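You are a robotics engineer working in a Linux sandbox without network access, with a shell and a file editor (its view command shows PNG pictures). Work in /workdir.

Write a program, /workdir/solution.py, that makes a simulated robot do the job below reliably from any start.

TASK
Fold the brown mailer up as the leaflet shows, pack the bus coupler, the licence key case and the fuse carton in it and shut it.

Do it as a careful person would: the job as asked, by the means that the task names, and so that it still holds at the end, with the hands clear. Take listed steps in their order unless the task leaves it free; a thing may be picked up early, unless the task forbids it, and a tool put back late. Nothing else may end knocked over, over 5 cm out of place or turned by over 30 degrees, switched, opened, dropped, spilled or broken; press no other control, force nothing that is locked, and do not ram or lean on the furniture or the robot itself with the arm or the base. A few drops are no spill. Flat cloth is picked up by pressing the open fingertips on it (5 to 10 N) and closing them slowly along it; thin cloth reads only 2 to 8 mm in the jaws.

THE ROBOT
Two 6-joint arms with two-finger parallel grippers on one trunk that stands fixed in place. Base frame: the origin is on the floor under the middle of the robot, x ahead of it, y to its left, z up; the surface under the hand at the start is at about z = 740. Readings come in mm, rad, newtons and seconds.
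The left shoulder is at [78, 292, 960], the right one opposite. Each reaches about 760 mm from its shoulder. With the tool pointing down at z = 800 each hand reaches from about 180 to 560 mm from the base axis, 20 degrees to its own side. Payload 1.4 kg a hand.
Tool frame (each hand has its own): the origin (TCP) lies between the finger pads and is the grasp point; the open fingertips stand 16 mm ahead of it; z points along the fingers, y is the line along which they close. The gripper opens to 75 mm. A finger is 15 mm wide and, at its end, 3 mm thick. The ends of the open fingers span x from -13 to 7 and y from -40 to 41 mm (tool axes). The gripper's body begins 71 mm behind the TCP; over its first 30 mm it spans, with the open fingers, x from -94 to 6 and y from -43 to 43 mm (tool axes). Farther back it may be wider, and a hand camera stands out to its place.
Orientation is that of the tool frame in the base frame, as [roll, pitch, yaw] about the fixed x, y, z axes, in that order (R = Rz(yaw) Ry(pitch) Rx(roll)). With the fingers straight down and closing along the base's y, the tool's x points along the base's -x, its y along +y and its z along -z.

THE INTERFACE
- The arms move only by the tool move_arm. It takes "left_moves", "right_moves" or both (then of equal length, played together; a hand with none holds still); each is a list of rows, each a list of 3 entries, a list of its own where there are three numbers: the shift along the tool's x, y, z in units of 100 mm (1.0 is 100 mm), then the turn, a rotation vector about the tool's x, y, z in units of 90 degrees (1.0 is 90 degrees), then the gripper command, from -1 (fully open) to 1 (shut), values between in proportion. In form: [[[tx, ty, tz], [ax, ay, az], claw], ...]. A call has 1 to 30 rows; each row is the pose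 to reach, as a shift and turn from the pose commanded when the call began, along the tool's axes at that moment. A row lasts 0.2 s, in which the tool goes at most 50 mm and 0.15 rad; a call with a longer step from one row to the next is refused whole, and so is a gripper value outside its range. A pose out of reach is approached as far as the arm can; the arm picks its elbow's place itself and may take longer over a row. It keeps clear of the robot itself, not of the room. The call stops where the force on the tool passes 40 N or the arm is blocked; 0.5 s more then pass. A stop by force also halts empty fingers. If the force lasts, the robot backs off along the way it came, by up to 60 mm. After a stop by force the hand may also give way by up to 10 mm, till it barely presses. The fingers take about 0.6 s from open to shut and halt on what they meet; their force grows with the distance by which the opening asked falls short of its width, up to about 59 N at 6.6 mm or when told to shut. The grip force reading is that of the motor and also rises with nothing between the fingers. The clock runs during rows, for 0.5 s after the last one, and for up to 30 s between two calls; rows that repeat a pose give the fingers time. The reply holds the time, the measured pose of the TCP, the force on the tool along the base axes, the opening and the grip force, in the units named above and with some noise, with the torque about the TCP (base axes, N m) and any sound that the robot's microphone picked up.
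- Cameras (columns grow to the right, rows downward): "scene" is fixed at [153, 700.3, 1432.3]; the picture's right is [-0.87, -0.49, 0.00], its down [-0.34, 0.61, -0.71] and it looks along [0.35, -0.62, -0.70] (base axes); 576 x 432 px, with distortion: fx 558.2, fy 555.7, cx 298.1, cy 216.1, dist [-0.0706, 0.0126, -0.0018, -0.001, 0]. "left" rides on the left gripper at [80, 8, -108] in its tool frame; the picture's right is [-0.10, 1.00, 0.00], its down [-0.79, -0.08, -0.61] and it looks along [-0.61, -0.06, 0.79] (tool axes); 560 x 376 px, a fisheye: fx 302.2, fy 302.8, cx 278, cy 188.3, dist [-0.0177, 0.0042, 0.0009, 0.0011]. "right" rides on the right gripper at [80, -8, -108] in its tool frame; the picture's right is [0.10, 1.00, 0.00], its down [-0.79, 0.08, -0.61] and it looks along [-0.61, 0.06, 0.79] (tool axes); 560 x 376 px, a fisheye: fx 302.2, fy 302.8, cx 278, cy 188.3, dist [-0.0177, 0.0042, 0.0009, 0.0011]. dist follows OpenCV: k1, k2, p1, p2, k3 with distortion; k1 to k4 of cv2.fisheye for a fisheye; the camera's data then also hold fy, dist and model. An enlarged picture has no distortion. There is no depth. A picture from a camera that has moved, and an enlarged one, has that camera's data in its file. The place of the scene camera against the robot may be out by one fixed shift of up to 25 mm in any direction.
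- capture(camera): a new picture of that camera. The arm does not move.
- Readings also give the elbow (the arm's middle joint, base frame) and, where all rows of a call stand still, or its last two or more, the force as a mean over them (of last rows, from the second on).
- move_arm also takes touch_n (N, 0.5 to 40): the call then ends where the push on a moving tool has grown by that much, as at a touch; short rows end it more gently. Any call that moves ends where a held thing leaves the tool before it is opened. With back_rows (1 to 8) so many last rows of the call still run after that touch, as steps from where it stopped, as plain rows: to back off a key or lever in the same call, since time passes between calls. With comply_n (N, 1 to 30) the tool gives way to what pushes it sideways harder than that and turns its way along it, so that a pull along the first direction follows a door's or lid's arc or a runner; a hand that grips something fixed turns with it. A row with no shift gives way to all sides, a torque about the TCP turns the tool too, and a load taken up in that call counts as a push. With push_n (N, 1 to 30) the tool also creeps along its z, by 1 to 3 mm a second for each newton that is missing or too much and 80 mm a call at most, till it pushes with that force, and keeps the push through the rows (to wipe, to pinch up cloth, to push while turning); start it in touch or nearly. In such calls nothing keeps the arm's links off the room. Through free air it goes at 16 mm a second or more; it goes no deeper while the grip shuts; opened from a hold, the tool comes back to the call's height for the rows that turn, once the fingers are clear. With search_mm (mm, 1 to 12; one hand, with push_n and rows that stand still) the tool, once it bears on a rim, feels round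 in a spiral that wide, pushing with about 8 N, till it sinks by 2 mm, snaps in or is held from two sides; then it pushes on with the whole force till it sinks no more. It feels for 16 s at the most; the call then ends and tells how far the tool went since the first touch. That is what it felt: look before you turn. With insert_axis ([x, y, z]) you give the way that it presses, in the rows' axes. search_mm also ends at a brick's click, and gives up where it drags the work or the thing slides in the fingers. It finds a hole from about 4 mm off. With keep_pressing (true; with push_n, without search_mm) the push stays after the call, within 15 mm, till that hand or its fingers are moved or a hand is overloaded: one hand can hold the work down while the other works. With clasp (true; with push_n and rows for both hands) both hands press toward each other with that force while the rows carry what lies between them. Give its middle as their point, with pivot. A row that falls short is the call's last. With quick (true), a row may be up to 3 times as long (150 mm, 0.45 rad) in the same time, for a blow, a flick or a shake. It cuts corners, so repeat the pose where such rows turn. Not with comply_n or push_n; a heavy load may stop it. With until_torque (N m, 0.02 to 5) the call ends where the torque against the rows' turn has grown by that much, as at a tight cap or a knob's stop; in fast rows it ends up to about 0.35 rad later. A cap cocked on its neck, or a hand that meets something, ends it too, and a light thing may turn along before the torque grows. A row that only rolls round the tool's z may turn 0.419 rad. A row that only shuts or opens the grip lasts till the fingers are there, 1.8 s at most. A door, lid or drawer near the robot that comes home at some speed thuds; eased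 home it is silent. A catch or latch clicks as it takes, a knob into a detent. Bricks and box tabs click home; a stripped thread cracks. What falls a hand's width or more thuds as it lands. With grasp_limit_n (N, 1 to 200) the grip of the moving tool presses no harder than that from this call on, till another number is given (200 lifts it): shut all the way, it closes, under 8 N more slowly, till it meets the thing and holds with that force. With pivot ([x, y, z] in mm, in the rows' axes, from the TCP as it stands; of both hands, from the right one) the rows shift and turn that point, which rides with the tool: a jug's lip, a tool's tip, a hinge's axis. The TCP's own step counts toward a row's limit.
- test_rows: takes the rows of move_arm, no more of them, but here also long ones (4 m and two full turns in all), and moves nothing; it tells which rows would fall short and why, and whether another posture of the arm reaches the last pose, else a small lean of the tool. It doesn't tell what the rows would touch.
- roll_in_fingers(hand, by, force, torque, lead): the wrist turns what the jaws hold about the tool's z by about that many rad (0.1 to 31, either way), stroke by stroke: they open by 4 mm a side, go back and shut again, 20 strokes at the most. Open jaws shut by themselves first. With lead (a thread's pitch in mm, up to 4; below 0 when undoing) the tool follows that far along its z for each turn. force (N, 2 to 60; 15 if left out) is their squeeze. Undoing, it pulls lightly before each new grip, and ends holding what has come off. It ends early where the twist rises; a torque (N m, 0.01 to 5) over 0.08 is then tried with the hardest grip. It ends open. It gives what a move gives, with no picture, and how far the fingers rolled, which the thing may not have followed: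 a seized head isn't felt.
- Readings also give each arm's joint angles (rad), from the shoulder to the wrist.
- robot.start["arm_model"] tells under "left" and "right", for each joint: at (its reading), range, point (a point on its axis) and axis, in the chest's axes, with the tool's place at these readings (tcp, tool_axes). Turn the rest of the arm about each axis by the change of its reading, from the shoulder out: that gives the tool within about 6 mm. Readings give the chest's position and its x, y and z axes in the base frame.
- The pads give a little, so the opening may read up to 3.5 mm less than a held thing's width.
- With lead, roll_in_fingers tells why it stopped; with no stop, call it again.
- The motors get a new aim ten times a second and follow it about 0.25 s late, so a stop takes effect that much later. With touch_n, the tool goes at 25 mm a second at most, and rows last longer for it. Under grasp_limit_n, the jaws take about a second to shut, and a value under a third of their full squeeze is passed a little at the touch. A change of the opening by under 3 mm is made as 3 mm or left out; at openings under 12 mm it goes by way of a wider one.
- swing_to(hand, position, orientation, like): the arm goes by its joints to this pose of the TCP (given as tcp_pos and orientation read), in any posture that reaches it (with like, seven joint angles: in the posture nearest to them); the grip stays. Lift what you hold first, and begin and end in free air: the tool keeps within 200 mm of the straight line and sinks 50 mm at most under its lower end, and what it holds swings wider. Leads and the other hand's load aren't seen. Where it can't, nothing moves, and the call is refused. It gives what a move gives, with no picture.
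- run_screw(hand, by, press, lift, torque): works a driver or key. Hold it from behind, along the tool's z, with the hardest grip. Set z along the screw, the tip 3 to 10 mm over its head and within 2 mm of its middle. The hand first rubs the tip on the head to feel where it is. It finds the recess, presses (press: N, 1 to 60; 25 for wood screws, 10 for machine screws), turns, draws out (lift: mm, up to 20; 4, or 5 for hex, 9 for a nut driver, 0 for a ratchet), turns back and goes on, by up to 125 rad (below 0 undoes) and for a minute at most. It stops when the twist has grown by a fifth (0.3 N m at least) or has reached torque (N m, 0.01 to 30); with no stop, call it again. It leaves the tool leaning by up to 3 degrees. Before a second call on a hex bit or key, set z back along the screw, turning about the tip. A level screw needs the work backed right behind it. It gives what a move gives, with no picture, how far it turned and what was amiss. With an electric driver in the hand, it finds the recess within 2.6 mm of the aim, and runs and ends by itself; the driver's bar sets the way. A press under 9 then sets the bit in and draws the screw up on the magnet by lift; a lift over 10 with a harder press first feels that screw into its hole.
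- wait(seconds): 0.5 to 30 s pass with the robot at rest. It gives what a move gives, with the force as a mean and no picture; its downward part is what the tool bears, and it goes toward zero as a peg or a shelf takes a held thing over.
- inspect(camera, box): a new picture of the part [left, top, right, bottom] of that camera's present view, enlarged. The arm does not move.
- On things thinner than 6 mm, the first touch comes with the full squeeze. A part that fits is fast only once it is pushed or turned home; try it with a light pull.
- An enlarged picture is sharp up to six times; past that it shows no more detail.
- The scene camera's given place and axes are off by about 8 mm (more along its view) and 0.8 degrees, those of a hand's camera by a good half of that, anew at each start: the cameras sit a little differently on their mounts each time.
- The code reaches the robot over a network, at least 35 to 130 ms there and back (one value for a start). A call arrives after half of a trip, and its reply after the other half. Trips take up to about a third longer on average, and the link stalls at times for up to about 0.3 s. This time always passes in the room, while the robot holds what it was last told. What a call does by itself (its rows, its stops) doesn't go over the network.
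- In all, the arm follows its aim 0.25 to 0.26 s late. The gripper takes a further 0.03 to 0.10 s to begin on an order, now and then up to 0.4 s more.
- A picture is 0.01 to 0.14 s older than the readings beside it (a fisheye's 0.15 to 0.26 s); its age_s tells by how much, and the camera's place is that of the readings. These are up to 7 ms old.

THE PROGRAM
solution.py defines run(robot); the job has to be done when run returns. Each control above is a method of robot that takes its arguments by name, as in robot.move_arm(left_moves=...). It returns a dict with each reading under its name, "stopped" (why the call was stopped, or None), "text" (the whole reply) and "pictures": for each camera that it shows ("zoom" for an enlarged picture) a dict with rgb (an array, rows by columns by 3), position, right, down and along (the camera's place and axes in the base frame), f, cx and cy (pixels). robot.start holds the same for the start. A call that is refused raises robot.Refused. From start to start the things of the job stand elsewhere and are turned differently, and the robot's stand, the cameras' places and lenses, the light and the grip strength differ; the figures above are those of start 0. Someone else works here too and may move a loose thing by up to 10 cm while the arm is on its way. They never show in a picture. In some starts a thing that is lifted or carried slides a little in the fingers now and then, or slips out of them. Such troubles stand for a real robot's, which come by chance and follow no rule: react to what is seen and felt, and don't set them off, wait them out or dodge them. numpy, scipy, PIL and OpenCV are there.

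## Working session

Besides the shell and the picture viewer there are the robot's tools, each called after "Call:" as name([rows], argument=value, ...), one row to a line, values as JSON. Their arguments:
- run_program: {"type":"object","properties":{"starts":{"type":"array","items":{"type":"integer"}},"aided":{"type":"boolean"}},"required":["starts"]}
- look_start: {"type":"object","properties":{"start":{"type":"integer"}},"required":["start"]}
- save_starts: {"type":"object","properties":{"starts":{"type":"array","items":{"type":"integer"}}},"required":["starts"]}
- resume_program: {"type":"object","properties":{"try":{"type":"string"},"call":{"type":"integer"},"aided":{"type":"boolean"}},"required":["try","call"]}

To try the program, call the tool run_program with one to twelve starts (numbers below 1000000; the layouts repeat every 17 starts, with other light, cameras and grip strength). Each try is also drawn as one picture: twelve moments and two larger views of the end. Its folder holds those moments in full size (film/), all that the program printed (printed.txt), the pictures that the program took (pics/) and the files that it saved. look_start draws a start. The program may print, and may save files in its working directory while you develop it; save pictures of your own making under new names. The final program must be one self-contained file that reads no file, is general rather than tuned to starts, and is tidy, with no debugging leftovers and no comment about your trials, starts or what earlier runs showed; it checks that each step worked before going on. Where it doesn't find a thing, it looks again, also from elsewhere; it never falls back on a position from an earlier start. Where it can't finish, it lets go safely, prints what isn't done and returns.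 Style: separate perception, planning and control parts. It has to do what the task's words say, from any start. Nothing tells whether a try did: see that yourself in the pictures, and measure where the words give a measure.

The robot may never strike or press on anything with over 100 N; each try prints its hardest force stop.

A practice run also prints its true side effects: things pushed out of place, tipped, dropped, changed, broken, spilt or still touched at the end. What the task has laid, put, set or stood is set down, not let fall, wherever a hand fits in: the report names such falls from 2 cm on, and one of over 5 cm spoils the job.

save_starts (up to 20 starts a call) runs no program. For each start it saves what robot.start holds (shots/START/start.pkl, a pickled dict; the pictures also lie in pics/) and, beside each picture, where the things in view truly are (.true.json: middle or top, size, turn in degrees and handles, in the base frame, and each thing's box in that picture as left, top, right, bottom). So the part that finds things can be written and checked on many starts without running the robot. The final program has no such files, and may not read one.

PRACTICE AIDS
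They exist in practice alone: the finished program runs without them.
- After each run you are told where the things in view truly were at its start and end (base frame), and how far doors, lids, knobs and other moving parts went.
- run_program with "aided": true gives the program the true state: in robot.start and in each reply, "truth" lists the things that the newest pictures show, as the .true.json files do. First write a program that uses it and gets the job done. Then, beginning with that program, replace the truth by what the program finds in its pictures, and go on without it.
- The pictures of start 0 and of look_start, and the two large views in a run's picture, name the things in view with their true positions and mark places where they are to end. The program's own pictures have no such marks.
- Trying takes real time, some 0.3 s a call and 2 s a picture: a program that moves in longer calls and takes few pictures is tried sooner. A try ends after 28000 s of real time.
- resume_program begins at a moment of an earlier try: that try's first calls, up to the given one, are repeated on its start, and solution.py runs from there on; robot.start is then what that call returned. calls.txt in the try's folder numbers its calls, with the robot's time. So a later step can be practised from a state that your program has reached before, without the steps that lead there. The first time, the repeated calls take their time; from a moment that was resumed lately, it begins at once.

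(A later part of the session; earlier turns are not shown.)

```bash
cd /workdir; ls; wc -l src/*.py dev/*.py
```

```text
dev
pics
runs
shots
solution.py
src
start0
tmp
   102 src/a_base.py
    95 src/b_arm.py
   114 src/c_mailer.py
   181 src/d_vision.py
   163 src/e_plan.py
   121 src/f_control.py
   282 src/g_job.py
     3 dev/blank.py
    20 dev/box0.py
    11 dev/build.py
    17 dev/cal1.py
    26 dev/cal2.py
    32 dev/cal3.py
    53 dev/clear.py
    12 dev/col1.py
    32 dev/dry.py
    20 dev/drys.py
    22 dev/e1.py
    29 dev/e10.py
    17 dev/e11.py
    13 dev/e12.py
    22 dev/e2.py
    17 dev/e3.py
    40 dev/e4.py
    22 dev/e5.py
    17 dev/e6.py
    33 dev/e7.py
    15 dev/e8.py
    10 dev/e9.py
    86 dev/hook.py
    28 dev/kin.py
    10 dev/kin_test.py
     3 dev/lib.py
    75 dev/lib0.py
    40 dev/maps.py
    11 dev/mont.py
    19 dev/ortho.py
    11 dev/res.py
     3 dev/resume.py
     9 dev/s1.py
     8 dev/s2.py
    16 dev/s3.py
    20 dev/sag.py
     7 dev/sag2.py
    16 dev/t1.py
    22 dev/t_cal.py
    18 dev/t_k.py
     7 dev/t_reach.py
    69 dev/vis0.py
  2019 total
```

```bash
cd /workdir; cat src/a_base.py src/b_arm.py src/c_mailer.py
```

```text
"""Folds a roll-end mailer from its flat blank, packs three things in it and shuts it.

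Parts: geometry, models of arm and mailer, perception, planning, control, and the job.
Lengths are in mm and angles in degrees, except for joint angles.
"""
from collections import namedtuple

import cv2
import numpy as np
from scipy.ndimage import gaussian_filter, map_coordinates
from scipy.spatial.transform import Rotation

HANDS = ("left", "right")
SIDE = {"left": 1, "right": -1}
OTHER = {"left": "right", "right": "left"}
TABLE_Z = 740.0


class Failure(Exception):
    """A step of the job could not be done."""


# ======================================================================================
# Geometry
# ======================================================================================

def vec(*values):
    return np.array(values, float)


def sind(angle):
    return np.sin(np.radians(angle))


def cosd(angle):
    return np.cos(np.radians(angle))


def rot_x(angle):
    c, s = cosd(angle), sind(angle)
    return np.array([[1, 0, 0], [0, c, -s], [0, s, c]])


def rot_y(angle):
    c, s = cosd(angle), sind(angle)
    return np.array([[c, 0, s], [0, 1, 0], [-s, 0, c]])


def rot_z(angle):
    c, s = cosd(angle), sind(angle)
    return np.array([[c, -s, 0], [s, c, 0], [0, 0, 1]])


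def from_rotvec(w):
    return cv2.Rodrigues(np.asarray(w, float))[0]


def to_rotvec(R):
    return Rotation.from_matrix(R).as_rotvec()


def wrap(angle, period=360.0):
    return (angle + period / 2) % period - period / 2


DOWN = np.diag([-1.0, 1.0, -1.0])

# The point between the fingertips, the tool's axes, the opening, and the force (N) to exert there.
Pose = namedtuple("Pose", "p R gap force", defaults=(0.0, np.zeros(3)))


def tool_axes(lean_x=0.0, lean_y=0.0, spin=0.0):
    """Fingers down, turned by spin about the vertical, the hand leaning toward +x and +y."""
    return rot_x(-lean_y) @ rot_y(lean_x) @ rot_z(spin) @ DOWN


class Frame:
    """A place and a heading on the table."""

    def __init__(self, x, y, yaw):
        self.x, self.y, self.yaw = float(x), float(y), float(wrap(yaw))
        self.origin = vec(x, y, TABLE_Z)
        self.R = rot_z(yaw)

    def __repr__(self):
        return f"({self.x:.1f}, {self.y:.1f}, {self.yaw:.1f} deg)"

    def turned(self, angle):
        return Frame(self.x, self.y, self.yaw + angle)

    def to_world(self, points):
        return self.origin + np.asarray(points, float) @ self.R.T

    def to_local(self, points):
        return (np.asarray(points, float) - self.origin) @ self.R

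    def pose(self, x, y, z, axes, gap=0.0, force=(0, 0, 0)):
        return Pose(self.to_world((x, y, z)), self.R @ axes, gap, self.R @ force)


WORLD = Frame(0, 0, 0)


# ======================================================================================
# Model of an arm
# ======================================================================================

JOINT_MIN = vec(-2.583, -1.536, 0.035, -1.536, 0.035, -2.059)
JOINT_MAX = vec(3.019, 2.059, 3.054, 1.536, 3.107, 2.059)
JOINT_STIFFNESS = 1000 * vec(80, 80, 80, 10, 10, 10)
UPPER_ARM = 264.0
FOREARM = vec(245, 0, 60)
WRIST_LINK = 74.0
TCP_TO_TIP = 16.0
WRIST_TO_TIP = vec(44, 0, 166.3 + TCP_TO_TIP)
MAX_GAP = 75.0


def shoulder(hand):
    return vec(60, 300 * SIDE[hand], 960)


def forward(hand, q):
    """Fingertip point and tool axes at the joint angles q."""
    s, a = SIDE[hand], np.degrees(q)
    R = rot_z(-s * a[0])
    p = shoulder(hand) + R @ vec(20, 0, 0)
    R = R @ rot_y(a[1])
    p = p + R @ vec(0, 0, UPPER_ARM)
    R = R @ rot_y(a[2] - 90)
    p = p + R @ FOREARM
    R = R @ rot_y(a[3] - 90)
    p = p - R[:, 2] * WRIST_LINK
    R = R @ rot_x(s * (a[4] - 90)) @ rot_z(s * a[5]) @ DOWN
    return p + R @ WRIST_TO_TIP, R


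def inverse(hand, p, R):
    """Joint angles for a fingertip pose, and the margin to the limits (negative: out of reach)."""
    s = SIDE[hand]
    wrist = p - R @ WRIST_TO_TIP - shoulder(hand)
    yaw = np.arctan2(wrist[1], wrist[0])
    M = rot_z(-np.degrees(yaw)) @ R @ DOWN
    pitch = np.arctan2(M[0, 2], M[2, 2])
    roll = -np.arcsin(np.clip(M[1, 2], -1, 1))
    spin = np.arctan2(M[1, 0], M[1, 1])
    out = np.hypot(wrist[0], wrist[1]) - 20 + WRIST_LINK * np.sin(pitch)
    up = wrist[2] + WRIST_LINK * np.cos(pitch)
    reach, lower = np.hypot(out, up), np.linalg.norm(FOREARM)
    bend = np.arccos(np.clip((reach**2 - UPPER_ARM**2 - lower**2) / (2 * UPPER_ARM * lower), -1, 1))
    q2 = np.arctan2(out, up) - np.arctan2(lower * np.sin(bend), UPPER_ARM + lower * np.cos(bend))
    q3 = bend + np.arctan2(FOREARM[2], FOREARM[0])
    q = vec(-s * yaw, q2, q3, pitch - q2 - q3 + np.pi, np.pi / 2 + s * roll, s * spin)
    return q, min(np.min(q - JOINT_MIN), np.min(JOINT_MAX - q), (UPPER_ARM + lower - reach) / 100)


def give(hand, q):
    """How far each joint yields (rad) per newton at the fingertips."""
    tip = forward(hand, q)[0]
    levers = np.array([(forward(hand, q + 1e-4 * unit)[0] - tip) / 1e-4 for unit in np.eye(6)])
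    return levers / JOINT_STIFFNESS[:, None]


class ArmModel:
    """How an arm and its camera truly lie against their readings.

    The errors are six joint offsets, a shift of the shoulder, and a shift and a turn of the camera.
    """
    SPREAD = vec(0.5, 0.3, 0.6, 2.5, 2.5, 3.0, 7, 3, 2, 4, 4, 5, 0.35, 0.35, 0.35)
    USUAL = vec(0, 0, 0.5, 0, 0, 0, 0, 0, 0, 0, 0, 0, 0, 0, 0)

    def __init__(self, hand, errors=None):
        self.hand = hand
        self.errors = self.USUAL.copy() if errors is None else errors

    def true_tip(self, p, R):
        q, _ = inverse(self.hand, p, R)
        p, R = forward(self.hand, q + np.radians(self.errors[:6]))
        return p + self.errors[6:9], R

    def joints_for(self, pose):
        """The joint angles to command for a true pose and its force, and their margin."""
        q, margin = inverse(self.hand, pose.p - self.errors[6:9], pose.R)
        if pose.force.any():
            q = q + give(self.hand, q) @ pose.force
        q = q - np.radians(self.errors[:6])
        return q, min(margin, inverse(self.hand, *forward(self.hand, q))[1], *(q - JOINT_MIN), *(JOINT_MAX - q))

    def reaches(self, pose, margin=0.06):
        return self.joints_for(pose)[1] > margin

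    def true_camera(self, tip, camera):
        """True place and axes of the camera, from those read and the fingertip pose read."""
        p, R = self.true_tip(*tip)
        place = tip[1].T @ (camera[0] - tip[0]) + self.errors[9:12]
        return p + R @ place, R @ from_rotvec(np.radians(self.errors[12:])) @ tip[1].T @ camera[1]


# ======================================================================================
# Model of the mailer
# ======================================================================================
# Its frame lies under the middle of the base: x toward the lid, y along the front wall, z up.

CARD = 3.0
BASE_X, BASE_Y = 51.5, 88.3
WALL = 70.0
EAR_Y = 85.0
TOP_Y, INNER_Y, FLAP_END = 159.3, 166.0, 232.5
LID_X, TUCK_X, TUCK_END = 122.9, 222.0, 284.0
WING_Y = 77.0

Panel = namedtuple("Panel", "parent hinge axis outline")


def mirrored(half):
    """An outline that is symmetric in y, from its half at positive y."""
    return [*half, *[(x, -y) for x, y in half[::-1] if y != 0]]


def make_panels():
    notch = [(-111, 0), (-114, 7.5), (-121.5, 10.5)]
    panels = {
        "base": Panel(None, None, None, mirrored([(-BASE_X, BASE_Y), (BASE_X, BASE_Y)])),
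        "front": Panel("base", (-BASE_X, 0), (0, 1), mirrored([*notch, (-121.5, EAR_Y), (-BASE_X, EAR_Y)])),
        "back": Panel("base", (BASE_X, 0), (0, -1), mirrored([(BASE_X, EAR_Y), (LID_X, EAR_Y)])),
        "lid": Panel("back", (LID_X, 0), (0, -1), mirrored([(LID_X, WING_Y), (TUCK_X, WING_Y)])),
        "tuck": Panel("lid", (TUCK_X, 0), (0, -1),
                      mirrored([(TUCK_X, 72), (262, 72), (273, 69), (281, 61), (TUCK_END, 50)])),
    }
    ear = [(53.8, EAR_Y), (53.8, 127.5), (57.5, 131), (104, 131), (118.5, 106.5), (119.5, EAR_Y)]
    wing = [(123.5, WING_Y), (125.5, 89), (131, 103), (141, 117), (153, 128), (165, 137.5), (192, 137.5),
            (213, WING_Y)]
    flaps = {
        "front ear": ("front", EAR_Y, [(-x, y) for x, y in ear]),
        "back ear": ("back", EAR_Y, ear),
        "wing": ("lid", WING_Y, wing),
        "outer": ("base", BASE_Y, [(-52.5, BASE_Y), (-52.5, TOP_Y), (52.5, TOP_Y), (52.5, BASE_Y)]),
        "top": ("{} outer", TOP_Y, [(-48.5, TOP_Y), (-48.3, INNER_Y), (48.3, INNER_Y), (48.5, TOP_Y)]),
        "inner": ("{} top", INNER_Y, [(-48.3, INNER_Y), (-45.5, FLAP_END), (-10, FLAP_END), (-8, 235.5),
                                      (8, 235.5), (10, FLAP_END), (45.5, FLAP_END), (48.3, INNER_Y)]),
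    }
    for hand, s in SIDE.items():
        for name, (parent, hinge, outline) in flaps.items():
            panels[f"{hand} {name}"] = Panel(parent.format(hand), (0, s * hinge), (s, 0),
                                             [(x, s * y) for x, y in outline])
    return panels


PANELS = make_panels()


def fold(angles):
    """For each panel, the turn and shift that take it from the flat blank to these crease angles."""
    places = {}
    for name, panel in PANELS.items():
        if panel.parent is None:
            places[name] = np.eye(3), np.zeros(3)
            continue
        R, t = places[panel.parent]
        turn = from_rotvec(np.radians(angles.get(name, 0.0)) * vec(*panel.axis, 0))
        hinge = vec(*panel.hinge, CARD / 2)
        places[name] = R @ turn, t + R @ (hinge - turn @ hinge)
    return places


def crease_moment(length, angle):
    """The moment (N mm) that it takes to fold a fresh crease on at angle."""
    return 1.1 * length * np.radians(min(angle, 0.4 * angle + 8))


def rim_points(outline, spacing):
    """Points along an outline, clear of its corners, with the outward normal at each."""
    corners = np.array(outline, float)
    ahead = np.roll(corners, -1, axis=0)
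    sense = np.sign(np.sum(corners[:, 0] * ahead[:, 1] - corners[:, 1] * ahead[:, 0]))
    points, normals = [], []
    for a, b in zip(corners, ahead):
        length = np.linalg.norm(b - a)
        if length > 9:
            count = max(1, int((length - 6) / spacing))
            along = (b - a) / length
            points += [a + along * (3 + (length - 6) * (i + 0.5) / count) for i in range(count)]
            normals += [sense * vec(along[1], -along[0])] * count
    return np.array(points), np.array(normals)


def inside(outline, points):
    """Which of the points lie inside an outline."""
    corners = np.array(outline, float)
    result = np.zeros(len(points), bool)
    for a, b in zip(corners, np.roll(corners, -1, axis=0)):
        if a[1] != b[1]:
            crossing = a[0] + (points[:, 1] - a[1]) * (b[0] - a[0]) / (b[1] - a[1])
            result ^= ((a[1] > points[:, 1]) != (b[1] > points[:, 1])) & (points[:, 0] < crossing)
    return result


def on_blank(points):
    return np.any([inside(panel.outline, points) for panel in PANELS.values()], axis=0)


def blank_rim():
    """Points on the upper rim of the flat blank, with outward normals."""
    points, normals = map(np.vstack, zip(*[rim_points(panel.outline, 4) for panel in PANELS.values()]))
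    free = ~on_blank(points + 2 * normals) & ~on_blank(points + 6 * normals)
    return (np.column_stack([points[free], np.full(free.sum(), CARD)]),
            np.column_stack([normals[free], np.zeros(free.sum())]))


BLANK_RIM = blank_rim()
```

```bash
cd /workdir; cat src/e_plan.py src/f_control.py
```

```text
# ======================================================================================
# Planning
# ======================================================================================

TABLE_FRICTION = 0.55
DRAG_RADIUS = 105.0
LIFTING_CORNER = (3, 10, -10)


def home_pose(hand, gap=0.0):
    return WORLD.pose(260, 330 * SIDE[hand], 235, DOWN, gap)


def survey_pose(hand, x=300, y=220, inward=0):
    s = SIDE[hand]
    return WORLD.pose(x, s * y, 290, tool_axes(-15, s * inward, -s * 90))


def calibration_poses(hand, blank):
    """Views of the blank in which the wrist is turned in many ways."""
    s = SIDE[hand]
    centre = Frame(np.clip(blank.x, 350, 420), s * np.clip(s * blank.y, 0, 100), 0)
    views = [(0, 60, 170, 0, 0, -90), (0, 130, 130, 10, 25, -45), (-20, 90, 120, -22, 20, -50),
             (-60, 0, 130, -22, 0, 0), (-60, 30, 190, -8, 0, 0), (-40, 90, 100, 0, 48, 0), (-10, 20, 130, -10, 35, 70)]
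    return [centre.pose(x, s * y, z, tool_axes(lean_x, s * lean_y, s * spin))
            for x, y, z, lean_x, lean_y, spin in views]


def overview_pose(hand, box):
    """A view of the whole mailer from this hand's side."""
    s = SIDE[hand]
    return WORLD.pose(min(box.x - 20, 400), s * max(s * box.y + 90, 70), 215, tool_axes(-14, 0, -s * 80))


def backed_off(pose, distance):
    return pose._replace(p=pose.p - distance * pose.R[:, 2])


def shifted(pose, shift):
    return pose._replace(p=pose.p + shift)


def raised(pose, height):
    return shifted(pose, vec(0, 0, height))


def pressing(pose, down):
    return pose._replace(force=pose.force - vec(0, 0, down))


def at_height(pose, height):
    return raised(pose, TABLE_Z + height - pose.p[2])


def between(start, end, share):
    return Frame(*(start.origin + share * (end.origin - start.origin))[:2], start.yaw + share * wrap(end.yaw - start.yaw))


def drag_poses(grip, height):
    """Both hands' fingertips on opposite sides of a frame's origin."""
    poses = {}
    for hand, s in SIDE.items():
        tip = grip.to_world((0, s * DRAG_RADIUS, height))
        out = tip[:2] - shoulder(hand)[:2]
        lean = np.clip((np.linalg.norm(out) - 400) * 0.2, 0, 38)
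        poses[hand] = Pose(tip, tool_axes(-lean, s * 20))
    return poses


def drag_stroke(start, end, down=4.0):
    """Paths on which the fingertips, pressing on the blank, slide it from one frame to another."""
    steps = [drag_poses(between(start, end, t), CARD) for t in np.linspace(0, 1, 9)]
    paths = {}
    for hand in HANDS:
        ways = np.gradient([step[hand].p for step in steps], axis=0)
        paths[hand] = [step[hand]._replace(force=down * (TABLE_FRICTION * way / np.linalg.norm(way) - vec(0, 0, 1)))
                       for step, way in zip(steps, ways)]
    return paths


class Flap:
    """Fingertip poses at a flap that reaches out toward a hand, hinged at a distance from the middle."""

    def __init__(self, hand, frame, hinge, length, width, along=0.0, preload=3.2):
        self.hand, self.s, self.frame = hand, SIDE[hand], frame
        self.hinge, self.length, self.width, self.along, self.preload = hinge, length, width, along, preload

    def at(self, out, up, lean, inward=0.0, upward=0.0):
        axes = tool_axes(np.interp(lean, (45, 70), (-10, -22)), self.s * lean)
        return self.frame.pose(self.along, self.s * (self.hinge + out), up, axes, 0.0, (0, -self.s * inward, upward))

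    def around(self, radius, angle, lean, behind=0.0, onward=0.0, endwise=0.0):
        """On the outer face of the flap when it stands at angle, pushing it onward and toward its hinge."""
        c, s = cosd(angle), sind(angle)
        return self.at(radius * c + behind * s, CARD / 2 + radius * s - behind * c, lean,
                       onward * s + endwise * c, onward * c - endwise * s)

    def cornered(self, pose, lean, tilt, spin):
        """The pose with the fingertips tilted and spun, so that one of their corners leads."""
        return pose._replace(R=self.frame.R @ tool_axes(tilt, self.s * lean, self.s * spin))

    def locate(self, pose):
        """Distance out from the hinge and height of a pose."""
        local = self.frame.to_local(pose.p)
        return self.s * local[1] - self.hinge, local[2]



class Ear:
    """Fingertip poses low on the outer face of an ear; end is 1 for the back wall and -1 for the front wall."""
    HEIGHT = 13.0

    def __init__(self, hand, box, end, wall_angle):
        self.box, self.s, self.end = box, SIDE[hand], end
        self.inward = vec(-end * sind(wall_angle), 0, cosd(wall_angle))
        self.foot = vec(end * (BASE_X + self.HEIGHT * cosd(wall_angle)), self.s * EAR_Y, CARD / 2 + self.HEIGHT)
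        self.axes = tool_axes(-32, self.s * 55) if end > 0 else tool_axes(-10, self.s * 48)

    def behind(self, angle, share=1.0):
        """Past the right angle the fingertips slide outward on the ear, which keeps them from bending its wall back."""
        side = vec(0, self.s, 0)
        along, onward = cosd(angle) * side + sind(angle) * self.inward, cosd(angle) * self.inward - sind(angle) * side
        radius = np.interp(angle, (0, 30, 90, 120, 145), (41, 35, 23, 27, 37))
        clearance = CARD / 2 + 2 + 6 * abs(cosd(angle))
        push = share * np.interp(angle, (0, 20, 90, 135, 150), (0, 1.0, 2.6, 2.2, 5.5 if self.end > 0 else 2.6))
        force = push * (onward + np.interp(angle, (80, 130, 150), (0, 0.8, 0.45)) * along)
        return self.box.pose(*(self.foot + radius * along - clearance * onward), self.axes, 0.0, force)


def behind_back(hand, box, angle, radius=50):
    """The fingertips, coming from the side, on the outer face of the back wall when it stands at angle."""
    s, c, n = SIDE[hand], cosd(angle), sind(angle)
    push = np.interp(angle, (75, 98), (0, 2.6))
    return box.pose(BASE_X + radius * c + 8 * n, s * 62, CARD / 2 + radius * n - 8 * c, tool_axes(2, s * 63), 0.0,
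                    (-push * n, 0, push * c))


def tilted(pose, box, hand, angle):
    """Where a pose goes when the mailer is tilted about the foot of one side, so that this hand's side rises."""
    turn = from_rotvec(np.radians(angle) * SIDE[hand] * box.R[:, 0])
    foot = box.to_world((0, -SIDE[hand] * BASE_Y, 0))
    return pose._replace(p=foot + turn @ (pose.p - foot) + vec(0, 0, 4), R=turn @ pose.R)


def straddle(hand, box, outer, inner, along=-15.0, force=(0, 0)):
    """The open jaws with their tips at two points (out from the middle, up) of a side wall's cross-section."""
    s, outer, inner = SIDE[hand], vec(*outer), vec(*inner)
    (out, up), span = (outer + inner) / 2, outer - inner
    axes = tool_axes(-25, s * np.degrees(np.arctan2(-span[1], span[0])))
    return box.pose(along, s * out, up, axes, min(np.linalg.norm(span), MAX_GAP), (0, s * force[0], force[1]))


def wall_pinch(hand, box, up, gap, down=0.0, out=85.0):
    """The jaws across a side wall, leaning so far that the palm can come down on the wall's top."""
    s = SIDE[hand]
    return box.pose(28, s * out, up, tool_axes(-44, -s * 2), gap, (0, 0, -down))


def front_grip(hand, box, out, along, up, gap, down=0.0):
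    """The jaws across the front wall, out from its upright place and along it toward the hand's side."""
    s = SIDE[hand]
    return box.pose(-BASE_X - out, s * along, up, rot_y(-2) @ rot_z(-s * 90) @ tool_axes(-28), gap, (0, 0, -down))

# ======================================================================================
# Control
# ======================================================================================

class Stopped(Failure):
    """The robot ended a move by itself."""


class Slipped(Stopped):
    """The jaws closed in on what they held."""


class Arms:
    """Moves the fingertips along paths that are given in true coordinates."""
    ROWS_PER_CALL = 30

    def __init__(self, robot):
        self.robot = robot
        self.reply = robot.start
        self.models = {hand: ArmModel(hand) for hand in HANDS}
        self.sent = {hand: self.read_tip(hand) for hand in HANDS}
        self.aims = {hand: self.tip(hand) for hand in HANDS}
        self.heard = ""

    def adopt(self, models):
        self.models = models
        self.aims = {hand: Pose(*models[hand].true_tip(*self.sent[hand]), self.aims[hand].gap) for hand in HANDS}

    def read_tip(self, hand):
        R = Rotation.from_euler("xyz", self.reply[hand + "_orientation"]).as_matrix()
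        return vec(*self.reply[hand + "_tcp_pos"]) + TCP_TO_TIP * R[:, 2], R

    def opening(self, hand):
        return float(np.clip(self.reply[hand + "_gripper_width"], 0, MAX_GAP))

    def tip(self, hand):
        """Where the fingertips are."""
        return Pose(*self.models[hand].true_tip(*self.read_tip(hand)), self.opening(hand))

    def push(self, hand):
        """The force that the fingertips exert, judged by how far the joints have yielded."""
        q = inverse(hand, *self.read_tip(hand))[0]
        return np.linalg.lstsq(give(hand, q), inverse(hand, *self.sent[hand])[0] - q, rcond=None)[0]

    def look(self, hand):
        picture = self.robot.capture(camera=hand)["pictures"][hand]
        return View(picture, self.models[hand], self.read_tip(hand))

    def wait(self, seconds):
        self.reply = self.robot.wait(seconds=seconds)

    def move(self, step=30.0, turn=7.0, rest=0, squeeze=None, **paths):
        """Straight through the poses given for each hand, by step mm and turn degrees a row."""
        paths = {hand: [path] if isinstance(path, Pose) else path for hand, path in paths.items()}
        options = {"grasp_limit_n": squeeze} if squeeze else {}
        self._play({hand: self._subdivide(hand, path, step, turn) for hand, path in paths.items()}, rest, **options)
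        self.aims.update({hand: path[-1] for hand, path in paths.items()})

    def swing(self, rest=0, **goals):
        """To a pose by the joints: for long ways through free air."""
        rows = {}
        for hand, goal in goals.items():
            start, end = inverse(hand, *self.sent[hand])[0], self._joints(hand, goal)
            fine = [forward(hand, q) for q in np.linspace(start, end, 21)]
            longest = max(max(np.linalg.norm(a[0] - b[0]) / 38, np.linalg.norm(to_rotvec(a[1].T @ b[1])) / 0.135)
                          for a, b in zip(fine, fine[1:]))
            count = max(1, int(np.ceil(20 * longest)))
            rows[hand] = [Pose(*forward(hand, q), goal.gap) for q in np.linspace(start, end, count + 1)[1:]]
        self._play(rows, rest)
        self.aims.update(goals)

    def settle(self, hand, pose, tolerance=1.5):
        """Takes out what the soft joints leave between a pose in free air and the fingertips."""
        for _ in range(2):
            miss = pose.p - self.tip(hand).p
            if np.linalg.norm(miss) < tolerance or np.linalg.norm(miss) > 12:
                return
            self.move(**{hand: pose._replace(p=self.aims[hand].p + miss)})

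    def _joints(self, hand, pose):
        q, margin = self.models[hand].joints_for(pose)
        if margin < 0.015:
            raise Failure(f"the {hand} hand does not reach {np.round(pose.p)}")
        return q

    def _subdivide(self, hand, path, step, turn):
        rows, start = [], self.aims[hand]
        for end in path:
            w = to_rotvec(start.R.T @ end.R)
            first, last = (forward(hand, self._joints(hand, pose)) for pose in (start, end))
            count = int(np.ceil(max(np.linalg.norm(last[0] - first[0]) / step,
                                    np.degrees(np.linalg.norm(to_rotvec(first[1].T @ last[1]))) / turn, 1)))
            for t in np.arange(1, count + 1) / count:
                pose = Pose(start.p + t * (end.p - start.p), start.R @ from_rotvec(t * w),
                            start.gap + t * (end.gap - start.gap), start.force + t * (end.force - start.force))
                rows.append(Pose(*forward(hand, self._joints(hand, pose)), pose.gap))
            start = end
        return rows

    def _play(self, rows, rest, **options):
        count = max(len(path) for path in rows.values()) + rest
        rows = {hand: path + path[-1:] * (count - len(path)) for hand, path in rows.items()}
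        for first in range(0, count, self.ROWS_PER_CALL):
            part = {hand: path[first:first + self.ROWS_PER_CALL] for hand, path in rows.items()}
            moves = {hand + "_moves": [self._row(hand, pose) for pose in path] for hand, path in part.items()}
            self.reply = self.robot.move_arm(**moves, **options)
            self.heard += self.reply["text"]
            self.sent.update({hand: path[-1][:2] for hand, path in part.items()})
            if self.reply["stopped"] or "out of reach" in self.reply["text"]:
                self.sent = {hand: self.read_tip(hand) for hand in HANDS}
                self.adopt(self.models)
                reason = self.reply["stopped"] or "a pose was out of reach"
                raise (Slipped if "left the tool" in reason else Stopped)(reason)

    def _row(self, hand, pose):
        p, R = self.sent[hand]
        shift = R.T @ (pose.p - TCP_TO_TIP * pose.R[:, 2] - p + TCP_TO_TIP * R[:, 2])
        claw = float(np.clip(1 - 2 * pose.gap / MAX_GAP, -1, 1))
        return [(shift / 100).tolist(), (to_rotvec(R.T @ pose.R) / (np.pi / 2)).tolist(), claw]
```

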